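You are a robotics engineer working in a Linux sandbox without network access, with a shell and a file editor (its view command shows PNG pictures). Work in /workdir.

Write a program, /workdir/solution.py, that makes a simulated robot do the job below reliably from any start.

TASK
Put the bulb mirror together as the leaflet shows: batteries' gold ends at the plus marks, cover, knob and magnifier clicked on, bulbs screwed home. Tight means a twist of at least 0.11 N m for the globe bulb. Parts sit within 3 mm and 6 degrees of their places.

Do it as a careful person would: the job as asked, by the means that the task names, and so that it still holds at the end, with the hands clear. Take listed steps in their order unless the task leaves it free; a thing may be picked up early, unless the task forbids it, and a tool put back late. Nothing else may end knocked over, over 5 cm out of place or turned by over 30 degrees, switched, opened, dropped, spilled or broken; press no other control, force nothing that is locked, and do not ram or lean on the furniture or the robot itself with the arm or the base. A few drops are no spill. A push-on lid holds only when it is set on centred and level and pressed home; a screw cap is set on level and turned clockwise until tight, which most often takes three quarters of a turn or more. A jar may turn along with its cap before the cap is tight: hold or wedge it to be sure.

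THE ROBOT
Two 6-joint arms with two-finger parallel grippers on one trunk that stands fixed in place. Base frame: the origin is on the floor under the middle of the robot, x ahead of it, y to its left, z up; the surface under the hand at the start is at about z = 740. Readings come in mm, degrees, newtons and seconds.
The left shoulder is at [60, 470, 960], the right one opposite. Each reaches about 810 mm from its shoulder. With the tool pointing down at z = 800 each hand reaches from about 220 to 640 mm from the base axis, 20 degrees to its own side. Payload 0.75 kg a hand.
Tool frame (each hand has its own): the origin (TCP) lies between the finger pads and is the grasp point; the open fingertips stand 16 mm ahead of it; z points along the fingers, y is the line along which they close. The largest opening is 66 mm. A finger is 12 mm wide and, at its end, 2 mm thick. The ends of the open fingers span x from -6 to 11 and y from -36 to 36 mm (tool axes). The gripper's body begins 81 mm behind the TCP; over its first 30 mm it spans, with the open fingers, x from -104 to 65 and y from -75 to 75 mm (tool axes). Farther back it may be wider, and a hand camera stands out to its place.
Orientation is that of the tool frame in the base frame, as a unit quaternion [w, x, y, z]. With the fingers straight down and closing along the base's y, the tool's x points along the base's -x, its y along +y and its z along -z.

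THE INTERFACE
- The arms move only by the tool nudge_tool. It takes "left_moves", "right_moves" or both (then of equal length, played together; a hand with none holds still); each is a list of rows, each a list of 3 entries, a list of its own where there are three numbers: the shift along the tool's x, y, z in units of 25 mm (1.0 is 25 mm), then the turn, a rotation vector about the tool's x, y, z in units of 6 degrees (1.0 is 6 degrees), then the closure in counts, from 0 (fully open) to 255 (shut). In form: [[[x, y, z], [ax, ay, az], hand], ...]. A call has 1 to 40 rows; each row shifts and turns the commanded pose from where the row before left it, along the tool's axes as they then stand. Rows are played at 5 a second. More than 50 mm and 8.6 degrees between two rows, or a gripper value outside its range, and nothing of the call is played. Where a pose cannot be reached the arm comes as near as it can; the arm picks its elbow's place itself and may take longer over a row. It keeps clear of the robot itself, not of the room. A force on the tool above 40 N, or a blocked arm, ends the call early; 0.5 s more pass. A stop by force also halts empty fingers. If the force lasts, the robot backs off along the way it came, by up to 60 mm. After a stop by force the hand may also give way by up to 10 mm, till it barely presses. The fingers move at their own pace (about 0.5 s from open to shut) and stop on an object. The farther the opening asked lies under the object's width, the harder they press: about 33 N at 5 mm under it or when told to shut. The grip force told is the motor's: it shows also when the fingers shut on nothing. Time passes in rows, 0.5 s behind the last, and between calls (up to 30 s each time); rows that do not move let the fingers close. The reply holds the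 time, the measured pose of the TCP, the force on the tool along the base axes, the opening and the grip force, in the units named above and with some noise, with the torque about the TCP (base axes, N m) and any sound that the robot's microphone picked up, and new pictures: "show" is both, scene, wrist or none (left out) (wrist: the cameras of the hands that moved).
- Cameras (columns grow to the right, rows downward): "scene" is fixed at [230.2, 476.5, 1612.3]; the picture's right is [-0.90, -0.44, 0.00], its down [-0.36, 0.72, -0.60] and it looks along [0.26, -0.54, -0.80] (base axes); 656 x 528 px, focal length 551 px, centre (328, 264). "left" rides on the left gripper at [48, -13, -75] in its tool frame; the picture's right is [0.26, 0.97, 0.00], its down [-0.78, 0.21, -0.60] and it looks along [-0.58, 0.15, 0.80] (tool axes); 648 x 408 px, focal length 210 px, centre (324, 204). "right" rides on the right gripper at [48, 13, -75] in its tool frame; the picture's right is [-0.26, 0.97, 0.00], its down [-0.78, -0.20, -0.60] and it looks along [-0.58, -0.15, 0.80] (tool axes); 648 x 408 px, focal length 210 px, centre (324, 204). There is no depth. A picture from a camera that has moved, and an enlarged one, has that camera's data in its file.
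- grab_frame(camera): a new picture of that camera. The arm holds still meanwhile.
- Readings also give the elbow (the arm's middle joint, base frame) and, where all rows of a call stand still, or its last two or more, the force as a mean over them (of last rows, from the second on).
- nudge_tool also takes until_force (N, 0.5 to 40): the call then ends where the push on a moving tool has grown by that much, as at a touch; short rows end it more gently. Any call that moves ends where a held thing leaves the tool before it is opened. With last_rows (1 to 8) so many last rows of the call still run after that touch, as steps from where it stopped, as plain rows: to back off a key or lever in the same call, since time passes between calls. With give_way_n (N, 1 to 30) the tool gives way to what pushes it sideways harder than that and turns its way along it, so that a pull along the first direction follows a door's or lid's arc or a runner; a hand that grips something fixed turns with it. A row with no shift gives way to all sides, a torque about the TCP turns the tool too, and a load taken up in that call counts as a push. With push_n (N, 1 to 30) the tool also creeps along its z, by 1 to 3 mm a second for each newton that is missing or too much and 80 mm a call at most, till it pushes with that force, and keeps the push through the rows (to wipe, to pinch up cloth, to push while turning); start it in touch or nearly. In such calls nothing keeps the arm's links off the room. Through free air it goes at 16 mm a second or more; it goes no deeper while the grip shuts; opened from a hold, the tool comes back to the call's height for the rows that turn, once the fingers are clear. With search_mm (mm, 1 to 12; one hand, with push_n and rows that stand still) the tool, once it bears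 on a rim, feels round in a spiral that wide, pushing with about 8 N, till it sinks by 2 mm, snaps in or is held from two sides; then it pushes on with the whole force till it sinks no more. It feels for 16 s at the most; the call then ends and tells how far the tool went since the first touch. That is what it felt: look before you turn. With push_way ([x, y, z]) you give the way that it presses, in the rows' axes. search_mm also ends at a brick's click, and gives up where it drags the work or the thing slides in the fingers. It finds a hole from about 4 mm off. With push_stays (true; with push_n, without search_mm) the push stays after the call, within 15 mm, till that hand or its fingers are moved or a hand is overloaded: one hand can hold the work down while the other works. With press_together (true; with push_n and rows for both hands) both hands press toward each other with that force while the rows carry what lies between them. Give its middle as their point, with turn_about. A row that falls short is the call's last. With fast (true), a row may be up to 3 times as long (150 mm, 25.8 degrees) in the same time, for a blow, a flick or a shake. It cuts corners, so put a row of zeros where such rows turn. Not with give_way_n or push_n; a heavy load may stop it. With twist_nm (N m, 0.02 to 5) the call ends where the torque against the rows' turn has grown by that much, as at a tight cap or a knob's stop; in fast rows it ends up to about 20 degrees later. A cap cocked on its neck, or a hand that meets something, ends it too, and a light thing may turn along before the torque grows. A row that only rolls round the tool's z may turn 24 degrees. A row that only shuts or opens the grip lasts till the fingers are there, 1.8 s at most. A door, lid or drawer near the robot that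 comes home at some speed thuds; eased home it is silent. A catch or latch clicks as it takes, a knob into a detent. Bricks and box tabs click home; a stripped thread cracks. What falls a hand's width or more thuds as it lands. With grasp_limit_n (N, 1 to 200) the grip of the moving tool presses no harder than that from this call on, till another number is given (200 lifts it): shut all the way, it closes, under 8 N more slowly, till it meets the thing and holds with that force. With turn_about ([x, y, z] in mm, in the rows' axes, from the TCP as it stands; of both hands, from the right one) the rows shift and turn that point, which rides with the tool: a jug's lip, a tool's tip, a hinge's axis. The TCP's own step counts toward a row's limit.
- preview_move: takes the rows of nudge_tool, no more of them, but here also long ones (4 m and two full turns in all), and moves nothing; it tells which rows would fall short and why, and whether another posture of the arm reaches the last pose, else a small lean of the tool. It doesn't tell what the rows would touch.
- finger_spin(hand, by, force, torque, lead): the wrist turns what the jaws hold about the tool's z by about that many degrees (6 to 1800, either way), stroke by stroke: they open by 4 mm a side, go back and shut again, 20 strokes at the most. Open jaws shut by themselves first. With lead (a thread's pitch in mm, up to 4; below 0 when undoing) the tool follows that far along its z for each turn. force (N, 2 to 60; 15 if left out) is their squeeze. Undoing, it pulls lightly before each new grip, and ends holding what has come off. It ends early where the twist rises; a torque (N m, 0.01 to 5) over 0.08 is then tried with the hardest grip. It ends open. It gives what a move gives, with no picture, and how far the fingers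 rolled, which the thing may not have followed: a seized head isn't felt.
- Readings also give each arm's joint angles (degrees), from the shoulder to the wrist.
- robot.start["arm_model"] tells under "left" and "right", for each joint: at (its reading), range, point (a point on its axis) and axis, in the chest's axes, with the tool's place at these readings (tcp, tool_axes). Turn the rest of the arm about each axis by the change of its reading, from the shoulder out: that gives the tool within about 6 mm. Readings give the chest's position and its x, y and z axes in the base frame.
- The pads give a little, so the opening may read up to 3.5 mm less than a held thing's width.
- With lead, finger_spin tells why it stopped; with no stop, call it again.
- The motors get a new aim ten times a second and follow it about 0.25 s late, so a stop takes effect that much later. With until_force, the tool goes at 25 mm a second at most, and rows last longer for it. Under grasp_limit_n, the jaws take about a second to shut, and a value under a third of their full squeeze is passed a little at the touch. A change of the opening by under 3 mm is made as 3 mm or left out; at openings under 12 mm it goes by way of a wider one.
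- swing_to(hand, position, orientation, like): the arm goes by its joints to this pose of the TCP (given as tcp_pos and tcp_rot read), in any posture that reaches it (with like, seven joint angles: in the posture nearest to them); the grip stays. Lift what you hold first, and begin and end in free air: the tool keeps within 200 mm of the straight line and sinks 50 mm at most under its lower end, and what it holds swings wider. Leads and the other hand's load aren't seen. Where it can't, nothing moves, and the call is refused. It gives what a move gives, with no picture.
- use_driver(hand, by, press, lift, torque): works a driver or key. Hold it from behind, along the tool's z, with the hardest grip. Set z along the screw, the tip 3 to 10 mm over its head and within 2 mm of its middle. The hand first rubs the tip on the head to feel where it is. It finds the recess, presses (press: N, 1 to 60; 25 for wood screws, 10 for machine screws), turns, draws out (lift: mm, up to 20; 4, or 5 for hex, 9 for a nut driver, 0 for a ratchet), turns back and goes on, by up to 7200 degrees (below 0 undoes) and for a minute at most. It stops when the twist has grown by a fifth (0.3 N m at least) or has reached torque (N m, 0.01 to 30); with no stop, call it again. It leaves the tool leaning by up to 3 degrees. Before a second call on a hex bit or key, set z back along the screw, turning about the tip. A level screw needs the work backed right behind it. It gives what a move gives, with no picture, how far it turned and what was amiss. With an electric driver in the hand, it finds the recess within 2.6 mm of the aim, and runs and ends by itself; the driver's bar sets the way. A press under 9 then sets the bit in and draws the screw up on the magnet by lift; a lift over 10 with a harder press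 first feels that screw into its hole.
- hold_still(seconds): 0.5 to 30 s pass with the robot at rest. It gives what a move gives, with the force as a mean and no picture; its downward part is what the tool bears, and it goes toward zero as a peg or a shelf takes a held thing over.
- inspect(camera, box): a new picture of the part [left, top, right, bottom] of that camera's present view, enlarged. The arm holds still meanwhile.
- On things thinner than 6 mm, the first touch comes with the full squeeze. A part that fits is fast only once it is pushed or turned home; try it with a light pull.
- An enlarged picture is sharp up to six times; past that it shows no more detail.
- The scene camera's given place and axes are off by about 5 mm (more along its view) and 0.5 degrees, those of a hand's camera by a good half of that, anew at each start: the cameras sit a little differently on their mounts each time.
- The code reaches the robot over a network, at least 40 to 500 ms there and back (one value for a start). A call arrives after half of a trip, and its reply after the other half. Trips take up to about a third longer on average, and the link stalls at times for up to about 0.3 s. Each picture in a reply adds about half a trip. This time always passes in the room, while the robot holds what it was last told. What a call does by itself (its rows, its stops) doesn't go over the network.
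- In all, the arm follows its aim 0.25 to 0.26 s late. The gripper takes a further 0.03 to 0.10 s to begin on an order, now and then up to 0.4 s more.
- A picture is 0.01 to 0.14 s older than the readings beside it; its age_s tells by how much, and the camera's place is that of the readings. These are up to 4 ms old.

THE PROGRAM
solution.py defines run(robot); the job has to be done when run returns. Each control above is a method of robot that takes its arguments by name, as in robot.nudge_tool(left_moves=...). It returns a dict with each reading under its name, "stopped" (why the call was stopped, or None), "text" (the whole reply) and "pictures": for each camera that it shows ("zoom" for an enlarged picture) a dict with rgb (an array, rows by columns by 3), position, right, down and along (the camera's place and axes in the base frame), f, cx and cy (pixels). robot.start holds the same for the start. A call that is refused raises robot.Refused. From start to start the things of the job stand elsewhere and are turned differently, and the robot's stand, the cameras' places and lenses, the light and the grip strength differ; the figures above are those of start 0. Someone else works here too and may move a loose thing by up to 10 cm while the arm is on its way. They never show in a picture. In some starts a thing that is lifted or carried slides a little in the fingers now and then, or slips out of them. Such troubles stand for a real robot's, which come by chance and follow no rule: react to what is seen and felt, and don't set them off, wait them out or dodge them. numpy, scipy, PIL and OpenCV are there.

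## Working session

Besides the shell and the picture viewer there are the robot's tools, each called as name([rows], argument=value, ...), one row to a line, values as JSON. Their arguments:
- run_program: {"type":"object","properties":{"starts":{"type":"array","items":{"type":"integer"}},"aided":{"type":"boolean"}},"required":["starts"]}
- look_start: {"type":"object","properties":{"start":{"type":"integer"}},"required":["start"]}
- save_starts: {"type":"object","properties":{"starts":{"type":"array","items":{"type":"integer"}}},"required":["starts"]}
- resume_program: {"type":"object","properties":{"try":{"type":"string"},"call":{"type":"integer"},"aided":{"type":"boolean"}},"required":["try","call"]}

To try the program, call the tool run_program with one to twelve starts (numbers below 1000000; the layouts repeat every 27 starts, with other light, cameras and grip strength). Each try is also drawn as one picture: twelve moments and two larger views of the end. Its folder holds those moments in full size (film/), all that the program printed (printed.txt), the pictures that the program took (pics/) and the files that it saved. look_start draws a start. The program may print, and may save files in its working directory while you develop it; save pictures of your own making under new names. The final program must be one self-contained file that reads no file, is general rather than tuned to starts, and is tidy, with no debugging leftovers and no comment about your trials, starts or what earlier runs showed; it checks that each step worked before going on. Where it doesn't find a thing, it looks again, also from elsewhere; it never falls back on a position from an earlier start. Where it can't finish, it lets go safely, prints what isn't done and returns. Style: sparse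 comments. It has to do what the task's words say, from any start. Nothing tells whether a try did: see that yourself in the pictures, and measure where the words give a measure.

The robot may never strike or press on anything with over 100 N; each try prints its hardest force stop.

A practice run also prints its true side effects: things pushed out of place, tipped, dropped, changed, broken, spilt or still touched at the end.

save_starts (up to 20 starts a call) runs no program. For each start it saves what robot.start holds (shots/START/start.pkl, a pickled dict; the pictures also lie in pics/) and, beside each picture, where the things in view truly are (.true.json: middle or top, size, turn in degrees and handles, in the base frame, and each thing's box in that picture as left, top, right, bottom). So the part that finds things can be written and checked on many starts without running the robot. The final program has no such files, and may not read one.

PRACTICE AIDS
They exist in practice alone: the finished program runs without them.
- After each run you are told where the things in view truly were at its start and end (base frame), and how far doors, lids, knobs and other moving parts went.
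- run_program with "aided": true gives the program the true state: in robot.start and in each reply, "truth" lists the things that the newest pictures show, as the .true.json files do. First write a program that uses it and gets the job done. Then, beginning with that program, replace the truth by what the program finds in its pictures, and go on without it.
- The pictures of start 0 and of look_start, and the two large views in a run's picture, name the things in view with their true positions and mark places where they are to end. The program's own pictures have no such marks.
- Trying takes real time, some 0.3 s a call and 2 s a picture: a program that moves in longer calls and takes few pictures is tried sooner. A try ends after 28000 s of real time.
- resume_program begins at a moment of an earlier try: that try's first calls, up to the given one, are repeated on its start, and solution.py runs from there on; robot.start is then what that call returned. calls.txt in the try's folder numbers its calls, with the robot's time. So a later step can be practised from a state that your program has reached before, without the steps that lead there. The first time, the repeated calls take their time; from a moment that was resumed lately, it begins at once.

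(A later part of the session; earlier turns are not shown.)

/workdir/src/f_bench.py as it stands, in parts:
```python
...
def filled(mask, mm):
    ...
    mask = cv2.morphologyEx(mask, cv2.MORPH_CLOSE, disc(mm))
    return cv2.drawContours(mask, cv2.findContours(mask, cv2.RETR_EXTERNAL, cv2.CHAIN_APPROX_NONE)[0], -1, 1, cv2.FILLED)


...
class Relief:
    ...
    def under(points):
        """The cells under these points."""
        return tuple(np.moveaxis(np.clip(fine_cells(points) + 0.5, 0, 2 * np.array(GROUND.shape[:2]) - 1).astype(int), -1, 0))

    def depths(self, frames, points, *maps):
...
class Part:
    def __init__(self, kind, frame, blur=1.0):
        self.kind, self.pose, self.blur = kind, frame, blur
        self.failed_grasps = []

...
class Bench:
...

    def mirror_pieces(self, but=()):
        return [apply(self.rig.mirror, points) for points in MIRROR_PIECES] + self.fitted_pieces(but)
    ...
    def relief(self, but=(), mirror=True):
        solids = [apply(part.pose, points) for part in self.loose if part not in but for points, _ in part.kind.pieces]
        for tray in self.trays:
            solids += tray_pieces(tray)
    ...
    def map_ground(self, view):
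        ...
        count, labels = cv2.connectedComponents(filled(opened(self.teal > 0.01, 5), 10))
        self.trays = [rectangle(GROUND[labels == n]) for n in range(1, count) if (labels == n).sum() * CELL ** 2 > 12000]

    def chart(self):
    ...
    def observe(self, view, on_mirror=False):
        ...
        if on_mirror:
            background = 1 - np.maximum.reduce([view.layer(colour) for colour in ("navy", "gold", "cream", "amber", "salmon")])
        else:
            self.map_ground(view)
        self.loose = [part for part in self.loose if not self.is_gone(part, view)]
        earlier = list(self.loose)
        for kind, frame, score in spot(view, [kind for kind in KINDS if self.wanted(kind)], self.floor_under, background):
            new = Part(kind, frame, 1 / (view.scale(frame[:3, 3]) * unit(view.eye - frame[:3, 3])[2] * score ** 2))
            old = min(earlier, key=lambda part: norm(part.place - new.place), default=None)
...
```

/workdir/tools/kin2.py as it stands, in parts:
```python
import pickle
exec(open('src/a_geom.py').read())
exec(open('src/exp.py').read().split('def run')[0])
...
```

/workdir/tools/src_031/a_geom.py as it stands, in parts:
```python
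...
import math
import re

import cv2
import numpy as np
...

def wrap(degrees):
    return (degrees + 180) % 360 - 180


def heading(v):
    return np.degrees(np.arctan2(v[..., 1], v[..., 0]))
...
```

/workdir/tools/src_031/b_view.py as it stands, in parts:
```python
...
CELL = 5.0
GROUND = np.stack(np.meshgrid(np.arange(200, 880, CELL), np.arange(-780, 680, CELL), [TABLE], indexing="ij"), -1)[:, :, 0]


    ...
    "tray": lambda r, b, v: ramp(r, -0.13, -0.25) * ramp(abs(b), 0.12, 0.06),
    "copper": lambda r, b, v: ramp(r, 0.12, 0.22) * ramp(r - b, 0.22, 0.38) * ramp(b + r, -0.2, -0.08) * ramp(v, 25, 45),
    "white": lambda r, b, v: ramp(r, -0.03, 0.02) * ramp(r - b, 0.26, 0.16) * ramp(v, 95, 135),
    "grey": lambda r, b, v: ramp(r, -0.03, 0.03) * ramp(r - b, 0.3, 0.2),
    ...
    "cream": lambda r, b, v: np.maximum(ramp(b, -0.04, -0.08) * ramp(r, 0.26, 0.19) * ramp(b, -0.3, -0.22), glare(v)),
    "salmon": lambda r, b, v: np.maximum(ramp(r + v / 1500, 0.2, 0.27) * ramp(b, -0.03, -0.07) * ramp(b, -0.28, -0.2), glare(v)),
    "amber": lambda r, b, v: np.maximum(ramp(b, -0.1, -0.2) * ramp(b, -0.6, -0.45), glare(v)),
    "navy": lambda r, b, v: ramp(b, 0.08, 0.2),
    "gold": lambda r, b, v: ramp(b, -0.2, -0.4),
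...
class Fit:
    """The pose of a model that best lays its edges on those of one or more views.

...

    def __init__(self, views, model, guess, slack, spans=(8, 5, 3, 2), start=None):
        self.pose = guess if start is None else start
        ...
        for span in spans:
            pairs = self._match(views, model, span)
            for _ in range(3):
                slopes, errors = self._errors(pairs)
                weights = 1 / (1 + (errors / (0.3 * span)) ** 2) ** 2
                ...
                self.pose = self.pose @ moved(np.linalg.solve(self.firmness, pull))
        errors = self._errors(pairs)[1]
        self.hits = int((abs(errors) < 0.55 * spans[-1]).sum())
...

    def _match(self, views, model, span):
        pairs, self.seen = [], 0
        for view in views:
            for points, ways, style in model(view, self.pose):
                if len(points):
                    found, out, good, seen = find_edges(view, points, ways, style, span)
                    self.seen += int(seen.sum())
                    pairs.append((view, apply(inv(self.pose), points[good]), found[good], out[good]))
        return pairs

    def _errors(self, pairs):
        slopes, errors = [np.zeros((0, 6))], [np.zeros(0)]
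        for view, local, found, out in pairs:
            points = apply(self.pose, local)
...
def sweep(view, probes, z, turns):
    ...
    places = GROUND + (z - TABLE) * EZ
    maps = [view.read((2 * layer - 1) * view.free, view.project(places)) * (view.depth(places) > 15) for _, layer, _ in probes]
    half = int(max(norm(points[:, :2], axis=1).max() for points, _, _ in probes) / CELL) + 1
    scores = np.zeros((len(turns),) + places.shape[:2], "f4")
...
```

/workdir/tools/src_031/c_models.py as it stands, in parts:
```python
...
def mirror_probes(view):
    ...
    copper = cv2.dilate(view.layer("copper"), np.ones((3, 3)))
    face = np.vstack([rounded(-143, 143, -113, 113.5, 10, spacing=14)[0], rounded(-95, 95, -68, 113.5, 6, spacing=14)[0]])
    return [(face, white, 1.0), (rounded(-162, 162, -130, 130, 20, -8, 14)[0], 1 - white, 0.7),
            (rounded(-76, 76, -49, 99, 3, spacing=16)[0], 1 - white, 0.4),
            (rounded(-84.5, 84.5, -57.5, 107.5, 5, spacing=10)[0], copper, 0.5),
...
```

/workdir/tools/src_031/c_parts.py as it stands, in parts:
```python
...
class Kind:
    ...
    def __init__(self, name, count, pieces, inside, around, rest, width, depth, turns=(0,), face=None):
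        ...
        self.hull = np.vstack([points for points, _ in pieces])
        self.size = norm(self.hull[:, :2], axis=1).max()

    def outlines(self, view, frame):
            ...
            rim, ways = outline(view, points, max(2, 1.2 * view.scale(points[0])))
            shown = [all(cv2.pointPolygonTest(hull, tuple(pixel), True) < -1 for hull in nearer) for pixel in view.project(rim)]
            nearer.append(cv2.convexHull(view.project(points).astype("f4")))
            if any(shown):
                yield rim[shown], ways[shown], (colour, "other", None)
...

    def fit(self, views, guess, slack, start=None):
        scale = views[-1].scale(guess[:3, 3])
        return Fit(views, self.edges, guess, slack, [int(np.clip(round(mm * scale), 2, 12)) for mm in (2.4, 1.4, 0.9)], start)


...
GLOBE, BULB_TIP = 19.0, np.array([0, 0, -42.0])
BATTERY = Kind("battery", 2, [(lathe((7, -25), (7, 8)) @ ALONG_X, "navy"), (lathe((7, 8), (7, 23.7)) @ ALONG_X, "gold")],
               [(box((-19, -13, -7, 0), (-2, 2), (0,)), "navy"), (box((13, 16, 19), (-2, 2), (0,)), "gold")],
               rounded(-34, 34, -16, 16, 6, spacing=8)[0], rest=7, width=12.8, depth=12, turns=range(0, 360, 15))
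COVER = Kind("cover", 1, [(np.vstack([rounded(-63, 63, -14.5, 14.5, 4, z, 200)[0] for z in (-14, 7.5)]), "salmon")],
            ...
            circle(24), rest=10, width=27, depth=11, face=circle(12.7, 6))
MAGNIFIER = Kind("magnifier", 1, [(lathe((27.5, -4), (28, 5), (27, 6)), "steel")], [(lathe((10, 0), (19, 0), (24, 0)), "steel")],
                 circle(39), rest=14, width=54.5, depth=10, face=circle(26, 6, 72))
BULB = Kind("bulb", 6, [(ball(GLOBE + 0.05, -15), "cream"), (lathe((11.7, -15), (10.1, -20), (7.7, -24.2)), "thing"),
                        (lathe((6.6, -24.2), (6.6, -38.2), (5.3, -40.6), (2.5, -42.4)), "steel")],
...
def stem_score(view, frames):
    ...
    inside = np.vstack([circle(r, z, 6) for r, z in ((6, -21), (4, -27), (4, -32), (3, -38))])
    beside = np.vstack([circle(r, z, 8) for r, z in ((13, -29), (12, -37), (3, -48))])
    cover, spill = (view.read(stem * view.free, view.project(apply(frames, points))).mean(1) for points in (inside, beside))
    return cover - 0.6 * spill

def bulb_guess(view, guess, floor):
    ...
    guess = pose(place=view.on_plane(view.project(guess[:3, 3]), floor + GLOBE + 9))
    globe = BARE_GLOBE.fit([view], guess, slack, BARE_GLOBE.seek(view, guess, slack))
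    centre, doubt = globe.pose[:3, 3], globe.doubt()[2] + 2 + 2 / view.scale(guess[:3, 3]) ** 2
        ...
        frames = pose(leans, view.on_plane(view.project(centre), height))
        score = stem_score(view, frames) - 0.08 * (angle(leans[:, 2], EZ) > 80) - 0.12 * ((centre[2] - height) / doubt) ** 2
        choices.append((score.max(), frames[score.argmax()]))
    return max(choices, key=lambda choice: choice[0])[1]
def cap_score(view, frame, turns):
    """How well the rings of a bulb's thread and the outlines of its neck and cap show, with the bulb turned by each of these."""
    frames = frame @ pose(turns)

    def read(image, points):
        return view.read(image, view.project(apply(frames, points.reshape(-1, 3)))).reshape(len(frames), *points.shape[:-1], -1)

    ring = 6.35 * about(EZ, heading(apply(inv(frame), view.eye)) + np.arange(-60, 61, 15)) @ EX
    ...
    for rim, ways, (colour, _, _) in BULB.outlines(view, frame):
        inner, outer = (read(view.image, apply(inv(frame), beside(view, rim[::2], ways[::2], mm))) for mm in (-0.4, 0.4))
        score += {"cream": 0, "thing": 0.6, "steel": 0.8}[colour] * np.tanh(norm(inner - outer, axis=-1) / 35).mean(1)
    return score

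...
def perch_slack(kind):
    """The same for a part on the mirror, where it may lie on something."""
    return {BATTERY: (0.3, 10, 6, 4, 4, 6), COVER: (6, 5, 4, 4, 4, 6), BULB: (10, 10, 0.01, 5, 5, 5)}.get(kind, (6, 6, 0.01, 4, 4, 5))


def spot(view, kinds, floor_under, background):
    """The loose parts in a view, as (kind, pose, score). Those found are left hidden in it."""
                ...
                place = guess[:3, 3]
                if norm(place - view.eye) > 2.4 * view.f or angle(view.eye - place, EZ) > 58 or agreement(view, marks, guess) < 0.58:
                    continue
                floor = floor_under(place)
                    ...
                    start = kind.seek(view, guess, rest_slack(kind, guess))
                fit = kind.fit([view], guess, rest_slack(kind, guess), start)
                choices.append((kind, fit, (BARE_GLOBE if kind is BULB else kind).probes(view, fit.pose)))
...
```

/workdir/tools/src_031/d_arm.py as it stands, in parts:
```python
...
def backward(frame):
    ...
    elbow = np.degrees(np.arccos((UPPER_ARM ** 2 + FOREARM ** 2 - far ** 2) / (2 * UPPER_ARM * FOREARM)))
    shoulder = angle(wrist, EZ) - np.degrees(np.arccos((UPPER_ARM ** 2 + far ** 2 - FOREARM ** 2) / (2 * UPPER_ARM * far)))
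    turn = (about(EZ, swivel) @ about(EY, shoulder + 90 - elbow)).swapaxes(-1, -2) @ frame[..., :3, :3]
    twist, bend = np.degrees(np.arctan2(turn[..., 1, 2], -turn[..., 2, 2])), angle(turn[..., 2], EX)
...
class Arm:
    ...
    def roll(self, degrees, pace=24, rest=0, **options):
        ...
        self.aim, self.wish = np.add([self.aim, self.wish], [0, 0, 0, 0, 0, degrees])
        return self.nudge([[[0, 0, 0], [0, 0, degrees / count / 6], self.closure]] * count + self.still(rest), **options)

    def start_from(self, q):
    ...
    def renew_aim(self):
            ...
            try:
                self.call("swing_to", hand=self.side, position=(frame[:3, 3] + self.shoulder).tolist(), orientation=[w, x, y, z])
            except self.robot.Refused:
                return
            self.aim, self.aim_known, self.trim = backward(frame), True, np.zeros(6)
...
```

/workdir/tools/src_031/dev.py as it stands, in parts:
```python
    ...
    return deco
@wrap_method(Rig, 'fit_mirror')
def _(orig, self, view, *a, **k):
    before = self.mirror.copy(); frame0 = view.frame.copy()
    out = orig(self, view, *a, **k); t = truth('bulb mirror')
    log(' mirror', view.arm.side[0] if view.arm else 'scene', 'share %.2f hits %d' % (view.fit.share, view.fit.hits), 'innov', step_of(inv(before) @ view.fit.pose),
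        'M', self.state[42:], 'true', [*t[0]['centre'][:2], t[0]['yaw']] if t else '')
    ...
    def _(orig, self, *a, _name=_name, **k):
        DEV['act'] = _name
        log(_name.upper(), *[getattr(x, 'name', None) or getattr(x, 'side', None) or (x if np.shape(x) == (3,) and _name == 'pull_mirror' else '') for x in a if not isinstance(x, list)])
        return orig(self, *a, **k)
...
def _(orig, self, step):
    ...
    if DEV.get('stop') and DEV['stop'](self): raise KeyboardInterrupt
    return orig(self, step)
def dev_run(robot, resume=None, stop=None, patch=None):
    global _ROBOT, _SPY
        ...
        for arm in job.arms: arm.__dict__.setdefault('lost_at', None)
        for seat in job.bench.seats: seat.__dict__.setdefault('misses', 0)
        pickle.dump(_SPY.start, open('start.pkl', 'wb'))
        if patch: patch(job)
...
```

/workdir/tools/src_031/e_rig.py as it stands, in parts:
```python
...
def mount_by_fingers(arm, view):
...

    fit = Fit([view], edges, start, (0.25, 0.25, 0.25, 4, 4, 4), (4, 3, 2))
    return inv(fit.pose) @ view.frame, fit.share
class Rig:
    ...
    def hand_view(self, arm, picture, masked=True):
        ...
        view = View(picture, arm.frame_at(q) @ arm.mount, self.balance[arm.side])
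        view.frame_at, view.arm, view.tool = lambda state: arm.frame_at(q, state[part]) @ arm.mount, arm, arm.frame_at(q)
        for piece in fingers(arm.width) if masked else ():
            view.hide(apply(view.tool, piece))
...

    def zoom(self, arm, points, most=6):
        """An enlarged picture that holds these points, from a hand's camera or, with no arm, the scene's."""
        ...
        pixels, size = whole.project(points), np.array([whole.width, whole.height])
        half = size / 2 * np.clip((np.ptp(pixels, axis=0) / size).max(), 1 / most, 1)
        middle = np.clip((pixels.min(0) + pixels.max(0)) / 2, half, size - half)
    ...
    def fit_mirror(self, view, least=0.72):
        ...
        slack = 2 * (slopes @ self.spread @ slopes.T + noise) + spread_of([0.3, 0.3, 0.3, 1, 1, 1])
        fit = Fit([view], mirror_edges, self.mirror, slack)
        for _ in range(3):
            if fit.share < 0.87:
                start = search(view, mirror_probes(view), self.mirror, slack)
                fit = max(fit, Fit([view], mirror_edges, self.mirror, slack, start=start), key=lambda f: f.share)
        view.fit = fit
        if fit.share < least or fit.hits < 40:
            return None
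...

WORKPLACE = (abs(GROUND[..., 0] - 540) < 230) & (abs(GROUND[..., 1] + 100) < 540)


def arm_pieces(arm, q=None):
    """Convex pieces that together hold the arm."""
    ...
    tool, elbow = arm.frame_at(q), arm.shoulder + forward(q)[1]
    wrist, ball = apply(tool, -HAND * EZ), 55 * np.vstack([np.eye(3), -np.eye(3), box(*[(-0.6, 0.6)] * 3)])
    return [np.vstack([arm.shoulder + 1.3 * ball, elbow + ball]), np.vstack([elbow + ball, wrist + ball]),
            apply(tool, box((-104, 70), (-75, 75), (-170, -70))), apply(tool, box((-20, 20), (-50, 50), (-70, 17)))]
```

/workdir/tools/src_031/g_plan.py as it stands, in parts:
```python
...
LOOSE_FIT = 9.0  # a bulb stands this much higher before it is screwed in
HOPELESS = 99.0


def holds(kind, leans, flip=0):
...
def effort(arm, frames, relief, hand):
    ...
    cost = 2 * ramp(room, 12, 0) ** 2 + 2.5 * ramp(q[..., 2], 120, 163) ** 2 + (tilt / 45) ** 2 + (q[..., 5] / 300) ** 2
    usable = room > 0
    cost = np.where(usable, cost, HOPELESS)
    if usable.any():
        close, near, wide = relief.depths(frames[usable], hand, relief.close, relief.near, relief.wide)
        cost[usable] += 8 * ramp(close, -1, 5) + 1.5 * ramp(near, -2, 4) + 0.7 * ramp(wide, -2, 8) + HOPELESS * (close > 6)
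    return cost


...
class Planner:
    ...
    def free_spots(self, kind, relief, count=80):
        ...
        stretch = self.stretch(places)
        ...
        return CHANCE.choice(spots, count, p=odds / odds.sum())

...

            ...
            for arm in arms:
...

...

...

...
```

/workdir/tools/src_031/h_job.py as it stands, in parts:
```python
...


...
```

```bash
cd /workdir && cat > tools/lint.py <<'E'
import ast,re,glob,collections
src=''.join(open(f).read() for f in sorted(glob.glob('/workdir/src/[a-w]_*.py'))); t=ast.parse(src)
loads=collections.Counter(); stores=collections.Counter()
for n in ast.walk(t):
    if isinstance(n,ast.Name): (loads if isinstance(n.ctx,ast.Load) else stores)[n.id]+=1
    elif isinstance(n,ast.Attribute): (loads if isinstance(n.ctx,ast.Load) else stores)[n.attr]+=1
    elif isinstance(n,(ast.FunctionDef,ast.ClassDef)): stores[n.name]+=1
print('unused',[k for k in stores if not loads[k] and not k.startswith('_')])
top={n.name for n in t.body if isinstance(n,(ast.FunctionDef,ast.ClassDef))}
for f in ast.walk(t):
    if isinstance(f,ast.FunctionDef):
        used={n.id for n in ast.walk(f) if isinstance(n,ast.Name) and isinstance(n.ctx,ast.Load)}
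        st={n.id for n in ast.walk(f) if isinstance(n,ast.Name) and isinstance(n.ctx,ast.Store)}
        args={a.arg for a in f.args.args}
        if (args|st)-used-{'self','_'}: print(f.name,'unused',(args|st)-used-{'self','_'})
        if (args|st)&top: print(f.name,'shadows',(args|st)&top)
import builtins
known=set(stores)|set(dir(builtins))|{a.arg for f in ast.walk(t) if isinstance(f,ast.arguments) for a in f.args+[x for x in (f.vararg,f.kwarg) if x]}|{'np','cv2','math','re','inv','norm','Rotation','trouble'}
print('undefined',{n.id for n in ast.walk(t) if isinstance(n,ast.Name) and n.id not in known})
E
python3 tools/lint.py; grep -n '.\{121,\}' src/[a-h]_*.py | cut -d: -f1,2 | tr '\n' ' '
```

```text
unused ['wrap', 'run']
stem_score shadows {'beside'}
arm_pieces shadows {'ball'}
relays shadows {'spot'}
laying shadows {'spot'}
insert shadows {'spot'}
easy_roll shadows {'sweep'}
undefined set()
src/b_view.py:6 src/b_view.py:27 src/b_view.py:33 src/b_view.py:272 src/c_models.py:135 src/c_parts.py:24 src/c_parts.py:53 src/c_parts.py:65 src/c_parts.py:73 src/c_parts.py:91 src/c_parts.py:105 src/c_parts.py:111 src/c_parts.py:115 src/c_parts.py:123 src/c_parts.py:157 src/c_parts.py:170 src/d_arm.py:32 src/d_arm.py:149 src/d_arm.py:164 src/e_rig.py:61 src/f_bench.py:20 src/f_bench.py:54 src/f_bench.py:155 src/f_bench.py:182 src/f_bench.py:187 src/g_plan.py:50 src/g_plan.py:107 src/g_plan.py:121 src/g_plan.py:123 src/g_plan.py:125 src/g_plan.py:129 src/g_plan.py:138 src/g_plan.py:141 src/g_plan.py:157 src/g_plan.py:176 src/g_plan.py:222 src/g_plan.py:234 src/g_plan.py:239 src/g_plan.py:240 src/g_plan.py:250 src/g_plan.py:256 src/g_plan.py:258 src/g_plan.py:296 src/h_job.py:90 src/h_job.py:149 src/h_job.py:332 src/h_job.py:337 src/h_job.py:341 src/h_job.py:360 src/h_job.py:406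 
```

```bash
cd /workdir && cat > /tmp/ed.py <<'E'
def ed(p,*pairs):
    p='/workdir/src/'+p; s=open(p).read()
    for a,b in zip(pairs[::2],pairs[1::2]):
        assert s.count(a)==1,(p,s.count(a),a)
        s=s.replace(a,b)
    open(p,'w').write(s)
E
cat > /tmp/e1.py <<'E'
exec(open('/tmp/ed.py').read())
ed('a_geom.py','''def wrap(degrees):
    return (degrees + 180) % 360 - 180


''','')
ed('b_view.py','''GROUND = np.stack(np.meshgrid(np.arange(200, 880, CELL), np.arange(-780, 680, CELL), [TABLE], indexing="ij"), -1)[:, :, 0]
''','''GROUND = np.array([[(x, y, TABLE) for y in np.arange(-780, 680, CELL)] for x in np.arange(200, 880, CELL)])
WORKPLACE = (abs(GROUND[..., 0] - 540) < 230) & (abs(GROUND[..., 1] + 100) < 540)
''',
'''    "copper": lambda r, b, v: ramp(r, 0.12, 0.22) * ramp(r - b, 0.22, 0.38) * ramp(b + r, -0.2, -0.08) * ramp(v, 25, 45),
''','''    "copper": lambda r, b, v: (ramp(r, 0.12, 0.22) * ramp(r - b, 0.22, 0.38) * ramp(b + r, -0.2, -0.08)
                               * ramp(v, 25, 45)),
''',
'''    "salmon": lambda r, b, v: np.maximum(ramp(r + v / 1500, 0.2, 0.27) * ramp(b, -0.03, -0.07) * ramp(b, -0.28, -0.2), glare(v)),
''','''    "salmon": lambda r, b, v: np.maximum(ramp(r + v / 1500, 0.2, 0.27) * ramp(b, -0.03, -0.07) * ramp(b, -0.28, -0.2),
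                                         glare(v)),
''',
'''    maps = [view.read((2 * layer - 1) * view.free, view.project(places)) * (view.depth(places) > 15) for _, layer, _ in probes]
''','''    pixels, ahead = view.project(places), view.depth(places) > 15
    maps = [view.read((2 * layer - 1) * view.free, pixels) * ahead for _, layer, _ in probes]
''',
'''on those of one or more views.''','''on those of a view.''',
'''def __init__(self, views, model, guess''','''def __init__(self, view, model, guess''',
'''self._match(views, model, span)''','''self._match(view, model, span)''',
'''slopes, errors = self._errors(pairs)''','''slopes, errors = self._errors(view, pairs)''',
'''errors = self._errors(pairs)[1]''','''errors = self._errors(view, pairs)[1]''',
'''    def _match(self, views, model, span):
        pairs, self.seen = [], 0
        for view in views:
            for points, ways, style in model(view, self.pose):
                if len(points):
                    found, out, good, seen = find_edges(view, points, ways, style, span)
                    self.seen += int(seen.sum())
                    pairs.append((view, apply(inv(self.pose), points[good]), found[good], out[good]))
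''','''    def _match(self, view, model, span):
        pairs, self.seen = [], 0
        for points, ways, style in model(view, self.pose):
            if len(points):
                found, out, good, seen = find_edges(view, points, ways, style, span)
                self.seen += int(seen.sum())
                pairs.append((apply(inv(self.pose), points[good]), found[good], out[good]))
''','def _errors(self, pairs):','def _errors(self, view, pairs):','for view, local, found, out in pairs:','for local, found, out in pairs:')
ed('c_models.py','''    face = np.vstack([rounded(-143, 143, -113, 113.5, 10, spacing=14)[0], rounded(-95, 95, -68, 113.5, 6, spacing=14)[0]])
''','''    face = np.vstack([rounded(-143, 143, -113, 113.5, 10, spacing=14)[0],
                      rounded(-95, 95, -68, 113.5, 6, spacing=14)[0]])
''')
ed('c_parts.py','''        self.size = norm(self.hull[:, :2], axis=1).max()
''','',
'''            shown = [all(cv2.pointPolygonTest(hull, tuple(pixel), True) < -1 for hull in nearer) for pixel in view.project(rim)]
''','''            shown = [all(cv2.pointPolygonTest(hull, tuple(pixel), True) < -1 for hull in nearer)
                     for pixel in view.project(rim)]
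''',
'''    def fit(self, views, guess, slack, start=None):
        scale = views[-1].scale(guess[:3, 3])
        return Fit(views, self.edges, guess, slack, [int(np.clip(round(mm * scale), 2, 12)) for mm in (2.4, 1.4, 0.9)], start)
''','''    def fit(self, view, guess, slack, start=None):
        spans = [int(np.clip(round(mm * view.scale(guess[:3, 3])), 2, 12)) for mm in (2.4, 1.4, 0.9)]
        return Fit(view, self.edges, guess, slack, spans, start)
''',
'''BATTERY = Kind("battery", 2, [(lathe((7, -25), (7, 8)) @ ALONG_X, "navy"), (lathe((7, 8), (7, 23.7)) @ ALONG_X, "gold")],
''','''BATTERY = Kind("battery", 2,
               [(lathe((7, -25), (7, 8)) @ ALONG_X, "navy"), (lathe((7, 8), (7, 23.7)) @ ALONG_X, "gold")],
''',
'''MAGNIFIER = Kind("magnifier", 1, [(lathe((27.5, -4), (28, 5), (27, 6)), "steel")], [(lathe((10, 0), (19, 0), (24, 0)), "steel")],
''','''MAGNIFIER = Kind("magnifier", 1, [(lathe((27.5, -4), (28, 5), (27, 6)), "steel")],
                 [(lathe((10, 0), (19, 0), (24, 0)), "steel")],
''',
'''    beside = np.vstack([circle(r, z, 8) for r, z in ((13, -29), (12, -37), (3, -48))])
    cover, spill = (view.read(stem * view.free, view.project(apply(frames, points))).mean(1) for points in (inside, beside))
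''','''    outside = np.vstack([circle(r, z, 8) for r, z in ((13, -29), (12, -37), (3, -48))])
    cover, spill = (view.read(stem * view.free, view.project(apply(frames, points))).mean(1)
                    for points in (inside, outside))
''','BARE_GLOBE.fit([view],','BARE_GLOBE.fit(view,',
'''        score = stem_score(view, frames) - 0.08 * (angle(leans[:, 2], EZ) > 80) - 0.12 * ((centre[2] - height) / doubt) ** 2
''','''        odd = 0.08 * (angle(leans[:, 2], EZ) > 80) + 0.12 * ((centre[2] - height) / doubt) ** 2
        score = stem_score(view, frames) - odd
''',
'''    """How well the rings of a bulb's thread and the outlines of its neck and cap show, with the bulb turned by each of these."""
''','''    """How well a bulb's thread, neck and cap show, with the bulb turned by each of these."""
''',
'''        return view.read(image, view.project(apply(frames, points.reshape(-1, 3)))).reshape(len(frames), *points.shape[:-1], -1)
''','''        pixels = view.project(apply(frames, points.reshape(-1, 3)))
        return view.read(image, pixels).reshape(len(frames), *points.shape[:-1], -1)
''',
'''        inner, outer = (read(view.image, apply(inv(frame), beside(view, rim[::2], ways[::2], mm))) for mm in (-0.4, 0.4))
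''','''        inner, outer = (read(view.image, apply(inv(frame), beside(view, rim[::2], ways[::2], mm)))
                        for mm in (-0.4, 0.4))
''',
'''    return {BATTERY: (0.3, 10, 6, 4, 4, 6), COVER: (6, 5, 4, 4, 4, 6), BULB: (10, 10, 0.01, 5, 5, 5)}.get(kind, (6, 6, 0.01, 4, 4, 5))
''','''    slacks = {BATTERY: (0.3, 10, 6, 4, 4, 6), COVER: (6, 5, 4, 4, 4, 6), BULB: (10, 10, 0.01, 5, 5, 5)}
    return slacks.get(kind, (6, 6, 0.01, 4, 4, 5))
''','def spot(view, kinds','def find_parts(view, kinds',
'''                if norm(place - view.eye) > 2.4 * view.f or angle(view.eye - place, EZ) > 58 or agreement(view, marks, guess) < 0.58:
''','''                blurred = norm(place - view.eye) > 2.4 * view.f or angle(view.eye - place, EZ) > 58
                if blurred or agreement(view, marks, guess) < 0.58:
''','kind.fit([view], guess, rest','kind.fit(view, guess, rest')
ed('d_arm.py','''    shoulder = angle(wrist, EZ) - np.degrees(np.arccos((UPPER_ARM ** 2 + far ** 2 - FOREARM ** 2) / (2 * UPPER_ARM * far)))
''','''    raised = np.degrees(np.arccos((UPPER_ARM ** 2 + far ** 2 - FOREARM ** 2) / (2 * UPPER_ARM * far)))
    shoulder = angle(wrist, EZ) - raised
''',
'''        return self.nudge([[[0, 0, 0], [0, 0, degrees / count / 6], self.closure]] * count + self.still(rest), **options)
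''','''        row = [[0, 0, 0], [0, 0, degrees / count / 6], self.closure]
        return self.nudge([row] * count + self.still(rest), **options)
''',
'''            try:
                self.call("swing_to", hand=self.side, position=(frame[:3, 3] + self.shoulder).tolist(), orientation=[w, x, y, z])
''','''            place = (frame[:3, 3] + self.shoulder).tolist()
            try:
                self.call("swing_to", hand=self.side, position=place, orientation=[w, x, y, z])
''')
ed('e_rig.py','''        view.frame_at, view.arm, view.tool = lambda state: arm.frame_at(q, state[part]) @ arm.mount, arm, arm.frame_at(q)
''','''        view.frame_at = lambda state: arm.frame_at(q, state[part]) @ arm.mount
        view.arm, view.tool = arm, arm.frame_at(q)
''','fit = Fit([view], edges','fit = Fit(view, edges','fit = Fit([view], mirror_edges, self.mirror, slack)\n','fit = Fit(view, mirror_edges, self.mirror, slack)\n',
'max(fit, Fit([view],','max(fit, Fit(view,','''        view.fit = fit
''','','def zoom(self, arm, points, most=6):','def zoom(self, arm, points):','1 / most, 1)','1 / 6, 1)',
'''

WORKPLACE = (abs(GROUND[..., 0] - 540) < 230) & (abs(GROUND[..., 1] + 100) < 540)
''','',
'''    wrist, ball = apply(tool, -HAND * EZ), 55 *''','''    wrist, joint = apply(tool, -HAND * EZ), 55 *''',
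'''[np.vstack([arm.shoulder + 1.3 * ball, elbow + ball]), np.vstack([elbow + ball, wrist + ball]),''','''[np.vstack([arm.shoulder + 1.3 * joint, elbow + joint]), np.vstack([elbow + joint, wrist + joint]),''')
ed('f_bench.py','''    return cv2.drawContours(mask, cv2.findContours(mask, cv2.RETR_EXTERNAL, cv2.CHAIN_APPROX_NONE)[0], -1, 1, cv2.FILLED)
''','''    contours = cv2.findContours(mask, cv2.RETR_EXTERNAL, cv2.CHAIN_APPROX_NONE)[0]
    return cv2.drawContours(mask, contours, -1, 1, cv2.FILLED)
''',
'''        return tuple(np.moveaxis(np.clip(fine_cells(points) + 0.5, 0, 2 * np.array(GROUND.shape[:2]) - 1).astype(int), -1, 0))
''','''        cells = np.clip(fine_cells(points) + 0.5, 0, 2 * np.array(GROUND.shape[:2]) - 1).astype(int)
        return cells[..., 0], cells[..., 1]
''',
'''        self.trays = [rectangle(GROUND[labels == n]) for n in range(1, count) if (labels == n).sum() * CELL ** 2 > 12000]
''','''        patches = [GROUND[labels == n] for n in range(1, count)]
        self.trays = [rectangle(patch) for patch in patches if len(patch) * CELL ** 2 > 12000]
''',
'''            background = 1 - np.maximum.reduce([view.layer(colour) for colour in ("navy", "gold", "cream", "amber", "salmon")])
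''','''            colours = "navy", "gold", "cream", "amber", "salmon"
            background = 1 - np.maximum.reduce([view.layer(colour) for colour in colours])
''',
'''        earlier = list(self.loose)
        for kind, frame, score in spot(view, [kind for kind in KINDS if self.wanted(kind)], self.floor_under, background):
''','''        earlier, kinds = list(self.loose), [kind for kind in KINDS if self.wanted(kind)]
        for kind, frame, score in find_parts(view, kinds, self.floor_under, background):
''')
ed('g_plan.py','''    usable = room > 0
    cost = np.where(usable, cost, HOPELESS)
''','''    cost += 2 * ramp(-arm.sign * q[..., 0], 66, 80)  # the arm comes close to the trunk
    usable = room > 0
    cost = np.where(usable, cost, HOPELESS)
''',
'''        cost[usable] += 8 * ramp(close, -1, 5) + 1.5 * ramp(near, -2, 4) + 0.7 * ramp(wide, -2, 8) + HOPELESS * (close > 6)
''','''        cost[usable] += 8 * ramp(close, -1, 5) + 1.5 * ramp(near, -2, 4) + 0.7 * ramp(wide, -2, 8)
        cost[usable] += HOPELESS * (close > 6)
''',
'''        odds = safe * ramp(room, 8, 30) * (np.exp(-np.maximum(stretch.max(0) - 560, 0) / 45) + 0.01 * ramp(stretch.min(0), 560, 450))
''','''        handy = np.exp(-np.maximum(stretch.max(0) - 560, 0) / 45) + 0.01 * ramp(stretch.min(0), 560, 450)
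        odds = safe * ramp(room, 8, 30) * handy
''',
'''        """Spots on the table, the effort of reaching each with either arm and each hold, and the effort from there on."""
''','''        """Spots on the table, the effort of reaching each by arm and hold, and the effort from there to the seat."""
''',
'''        reach = {arm: np.array([best_grasps(arm, kind, spot, HOLDS[kind], relief, gape(kind), most_bank=0.2)[0] for spot in spots])
                 for arm in self.rig.arms}
        onward = np.min([(reach[arm] + self.fitting(arm, seat, HOLDS[kind], relief)[0]).min(1) for arm in reach], axis=0)
        return spots, reach, onward + 1.5
''','''        reach = {arm: np.array([best_grasps(arm, kind, spot, HOLDS[kind], relief, gape(kind), most_bank=0.2)[0]
                                for spot in spots]) for arm in self.rig.arms}
        onward = [(reach[arm] + self.fitting(arm, seat, HOLDS[kind], relief)[0]).min(1) for arm in reach]
        return spots, reach, np.min(onward, axis=0) + 1.5
''',
'''        """The least effort for filling this seat, with its arm, part and grasp. The part may have to be laid down on its way."""
''','''        """The least effort for filling this seat, with its arm, part and grasp. The part may be laid down between."""
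''',
'''                cost, frames = best_grasps(arm, kind, upright(part), HOLDS[kind], around, gape(kind), part.failed_grasps)
''','''                cost, frames = best_grasps(arm, kind, upright(part), HOLDS[kind], around, gape(kind), part.tried)
''',
'''                    cost += 3 * ramp(norm(part.place - self.entry(seat)[:3, 3]) - norm(part.place - np.mean(later, axis=0)), -100, 200)
''','''                    here, there = norm(part.place - [self.entry(seat)[:3, 3], np.mean(later, axis=0)], axis=1)
                    cost += 3 * ramp(here - there, -100, 200)
''',
'''        """The arm, and the tool's first and last pose, for rolling a bulb that is hard to grip toward a better place."""
''','''        """The arm, and the tool's first and last pose, for rolling a bulb that is hard to grip to a better place."""
''',
'''                tips = part.place + np.outer([-run_up, run_up + 3], unit(after[:3, 3] - part.place)) + np.outer([height, 16], EZ)
''','''                along = np.outer([-run_up, run_up + 3], unit(after[:3, 3] - part.place))
                tips = part.place + along + np.outer([height, 16], EZ)
''',
'''        """Random pulls at the free sockets that the arms can make. The mirror brushes nothing but loose parts."""
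        sockets = np.array([seat.pose[:3, 3] + BULB_TIP for seat in self.bench.seats if seat.kind is BULB and not seat.filled])
''','''        """Random pulls at the free sockets that the arms can make. The mirror brushes nothing but loose parts."""
        sockets = [seat.pose[:3, 3] + BULB_TIP for seat in self.bench.seats if seat.kind is BULB and not seat.filled]
''',
'''        room = np.array([leeway(arm.joints_for(tools[:, ::4])).min(1) for arm in self.rig.arms])[sides, np.arange(count)]
''','''        room = np.choose(sides, [leeway(arm.joints_for(tools[:, ::4])).min(1) for arm in self.rig.arms])
''',
'''        good &= (overhang <= np.maximum(overhang[:, :1], 45)).all(1) & (ways[..., 0] >= min(place[0], self.bench.edge + 105)).all(1)
        cost = 0.9 + norm(pulls, axis=1) / 600 + (leans / 60) ** 2 + 0.4 * ramp(overhang[:, -1], 10, 55) + 0.5 * ramp(gaps[:, -1], 20, 5)
''','''        good &= (overhang <= np.maximum(overhang[:, :1], 45)).all(1)
        good &= (ways[..., 0] >= min(place[0], self.bench.edge + 105)).all(1)
        cost = 0.9 + norm(pulls, axis=1) / 600 + (leans / 60) ** 2
        cost += 0.4 * ramp(overhang[:, -1], 10, 55) + 0.5 * ramp(gaps[:, -1], 20, 5)
''',
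'''        """Pulls that can be made now, best first, as (cost, cost with the discomfort after it, (arm, tool poses, end))."""
''','''        """Pulls that can be made now, best first: their cost, that with the discomfort after them, and the pull."""
''',
'''        clear = (relief.depths(tools[:, 0], points, relief.near)[0] < 0) & (table.depths(tools[:, ::4], points, table.wide)[0] < -8).all(1)
''','''        clear = relief.depths(tools[:, 0], points, relief.near)[0] < 0
        clear &= (table.depths(tools[:, ::4], points, table.wide)[0] < -8).all(1)
''',
'''        return [(costs[n], totals[n], (self.rig.arms[sides[n]], tools[n], ends[n])) for n in np.argsort(totals) if clear[n]]
''','''        return [(costs[n], totals[n], Pull(self.rig.arms[sides[n]], tools[n], ends[n]))
                for n in np.argsort(totals) if clear[n]]
''','self.pulls(pull[2], 300','self.pulls(pull.end, 300','self.rig.state[Rig.MIRROR] = pull[2]','self.rig.state[Rig.MIRROR] = pull.end',
'HOPELESS = 99.0\n','HOPELESS = 99.0\nPull = namedtuple("Pull", "arm tools end")\n',
'''            gains.append((weight * np.maximum(np.minimum(Bench.sharpness_in(view, cells), 0.45) - known, 0)).sum() / 0.45 / weight.sum())
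''','''            sharper = np.maximum(np.minimum(Bench.sharpness_in(view, cells), 0.45) - known, 0)
            gains.append(np.average(sharper, weights=weight) / 0.45)
''')
ed('a_geom.py','import re\n','import re\nfrom collections import namedtuple\n')
ed('h_job.py','''        for roll, distance in [(0, 290), (60, 220), (130, 220), (0, 195), (-60, 220), (-130, 220), (-30, 250), (30, 250), (0, 270)]:
''','''        for roll, distance in CALIBRATION_VIEWS:
''','THREAD_PITCH, LAST_ROLL = 2.8, 160\n','''THREAD_PITCH, LAST_ROLL = 2.8, 160
CALIBRATION_VIEWS = [(0, 290), (60, 220), (130, 220), (0, 195), (-60, 220), (-130, 220), (-30, 250), (30, 250), (0, 270)]
''','kind.fit([view], guess, slack, start)','kind.fit(view, guess, slack, start)',
'''        others = [apply(other.pose, points) for other in bench.loose if other is not part for points, _ in other.kind.pieces]
''','''        others = bench.loose_pieces(but=[part])
''',
'''    def pull_mirror(self, arm, tools, _):
        """Slides the mirror over the table by one of its empty sockets."""
        tools = inv(self.rig.mirror) @ tools
        before = self.rig.mirror
''','''    def pull_mirror(self, pull):
        """Slides the mirror over the table by one of its empty sockets."""
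        arm, before = pull.arm, self.rig.mirror
        tools = inv(before) @ pull.tools
''',
'''        if pull:
            return self.pull_mirror(*pull)
        if len(''','''        if pull:
            return self.pull_mirror(pull)
        if len(''','''            return self.pull_mirror(*pull)
        screwing''','''            return self.pull_mirror(pull)
        screwing''',
'''        """The pose of the part in this seat, against its right one. One that is askew or gone is taken for loose again."""
''','''        """The pose of the part in this seat, against its right one. One that is askew or gone is loose again."""
''',
'''            fit, _ = self.close_fit(arm, kind, shift(0, 0, LOOSE_FIT / 2) @ place, (3, 3, 2, 1.5, 1.5, 4), self.bench.fitted_pieces(but=[seat]))
''','''            others = self.bench.fitted_pieces(but=[seat])
            fit, _ = self.close_fit(arm, kind, shift(0, 0, LOOSE_FIT / 2) @ place, (3, 3, 2, 1.5, 1.5, 4), others)
''',
'''        askew = norm(miss[:2, 3]) > 5 if kind is BULB else norm(miss[:2, 3]) > 3 or angle(miss[:3, 2], EZ) > 7 or seat.presses > 1
''','''        aside = norm(miss[:2, 3])
        askew = aside > 5 if kind is BULB else aside > 3 or angle(miss[:3, 2], EZ) > 7 or seat.presses > 1
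''',
'''                if arm.clicked or arm.bear(tool, FINGERTIP, force, rest=1)["stopped"] or norm(arm.read("wrist_force")) > 33:
                    break
''','''                done = arm.clicked or arm.bear(tool, FINGERTIP, force, rest=1)["stopped"]
                if done or norm(arm.read("wrist_force")) > 33:
                    break
''','def easy_roll(rolls, sweep):','def easy_roll(rolls, span):','roll + sweep / 2','roll + span / 2',
'''            stop = arm.roll(LAST_ROLL - first, 24 if height > 2.5 else 14, twist_nm=0.07 + 0.1 * norm(way[:2]))["stopped"]
''','''            pace = 24 if height > 2.5 else 14
            stop = arm.roll(LAST_ROLL - first, pace, twist_nm=0.07 + 0.1 * norm(way[:2]))["stopped"]
''',
'''        self.mirror_known, self.in_reach_for, self.worker = False, None, self.rig.right
''','''        self.mirror_known, self.in_reach_for, self.worker = False, None, self.rig.right

    @property
    def mishaps(self):
        """What may go wrong in a step: a failed check, a refused call, or a picture that no fit makes sense of."""
        return Trouble, self.rig.robot.Refused, ValueError, cv2.error
''',
'''            except (Trouble, self.rig.robot.Refused) as trouble:
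                print(f"''','''            except self.mishaps as trouble:
                print(f"''','except (Trouble, self.rig.robot.Refused) as trouble:','except self.mishaps as trouble:')
ed('f_bench.py','''    def mirror_pieces(self, but=()):''','''    def loose_pieces(self, but=()):
        return [apply(part.pose, points) for part in self.loose if part not in but for points, _ in part.kind.pieces]

    def mirror_pieces(self, but=()):''','''        solids = [apply(part.pose, points) for part in self.loose if part not in but for points, _ in part.kind.pieces]
''','''        solids = self.loose_pieces(but)
''')
import glob
for f in glob.glob('/workdir/src/[a-h]_*.py'):
    s=open(f).read(); open(f,'w').write(s.replace('failed_grasps','tried'))
ed('f_bench.py','        self.tried = []\n','        self.tried = []  # tool poses that have failed with it\n')
ed('dev.py','''    before = self.mirror.copy(); frame0 = view.frame.copy()
    out = orig(self, view, *a, **k); t = truth('bulb mirror')
''','''    before = self.mirror.copy(); frame0 = view.frame.copy(); FITS.clear()
    out = orig(self, view, *a, **k); t = truth('bulb mirror'); view.fit = max(FITS, key=lambda f: f.share)
''',"@wrap_method(Rig, 'fit_mirror')\n","FITS = []\n@wrap_method(Fit, '__init__')\ndef _(orig, self, *a, **k):\n    orig(self, *a, **k); FITS.append(self)\n@wrap_method(Rig, 'fit_mirror')\n",
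"(x if np.shape(x) == (3,) and _name == 'pull_mirror' else '')","(x.end if isinstance(x, Pull) else '')",
"        for seat in job.bench.seats: seat.__dict__.setdefault('misses', 0)\n","        for part in job.bench.loose + [arm.load for arm in job.arms if arm.load]: part.__dict__.setdefault('tried', [])\n",
"    return orig(self, step)\n","    try: return orig(self, step)\n    except (ValueError, cv2.error): log(traceback.format_exc()); builtins.print('EXCEPTION'); raise\n")
E
python3 /tmp/e1.py && python3 tools/lint.py; grep -n '.\{121,\}' src/[a-h]_*.py; grep -n "\.size\|\.fit\b" src/[a-h]_*.py | head
```

```text
unused ['run']
undefined {'namedtuple'}
src/h_job.py:13:CALIBRATION_VIEWS = [(0, 290), (60, 220), (130, 220), (0, 195), (-60, 220), (-130, 220), (-30, 250), (30, 250), (0, 270)]
src/c_parts.py:102:    globe = BARE_GLOBE.fit(view, guess, slack, BARE_GLOBE.seek(view, guess, slack))
src/c_parts.py:186:                fit = kind.fit(view, guess, rest_slack(kind, guess), start)
src/h_job.py:145:        near, sought = (kind.fit(view, guess, slack, start) for start in (guess, kind.seek(view, guess, slack)))
```

```bash
cd /workdir && python3 - <<'E'
exec(open('/tmp/ed.py').read())
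ed('h_job.py','CALIBRATION_VIEWS = [(0, 290), (60, 220), (130, 220), (0, 195), (-60, 220), (-130, 220), (-30, 250), (30, 250), (0, 270)]\n','''# The wrist's roll and the camera's distance for the looks at the mirror that calibrate an arm.
CALIBRATION_VIEWS = [(0, 290), (60, 220), (130, 220), (0, 195), (-60, 220), (-130, 220),
                     (-30, 250), (30, 250), (0, 270)]
''')
E
cp /tmp/ed.py tools/ed.py
cat > /tmp/t.py <<'E'
exec(open('/workdir/tools/dv.py').read())
job=ck('031_start47',40); b=job.bench; P=job.planner
job=ck('031_start47',70); b=job.bench; P=job.planner
for p in b.loose: p.tried=[]
d=load('031_start47')
e=[e for e in d['views'] if e['tag']=='observe'][1]; b.observe(mk(e)); print(len(b.loose))
for step in (b.steps[0],b.steps[-2]):
    pull=P.pull_into_reach(step); print(pull and pull.end); seat=step[0]
    print(P.pickup(seat,job.loose(seat.kind),job.arms,0)[:2], P.lookout(job.arms[0])[0])
print(P.pull_aside(b.steps[0],b.steps[0][0],job.loose(BATTERY),30).end)
v=mk([e for e in d['views'] if e['tag']=='part' and e['kind']=='bulb'][0]); f=BULB.fit(v,v.e['guess'],v.e['slack']); print(f.share,find_cap(v,f.pose)[:3,3])
E
python3 /tmp/t.py && ./build.sh dev '' && echo built
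```

```text
10
[460.25 -75.86 -79.82]
(np.float64(3.837426815732406), <__main__.Arm object at 0x7ff8615439d0>) 0.0821563017639093
[461.57 -72.11 -78.37]
(np.float64(3.1848419538811266), <__main__.Arm object at 0x7ff8615439d0>) 0.07957974118215727
[448.65 -81.98 -86.39]
0.7810650887573964 [573.95 277.48 763.82]
built
```

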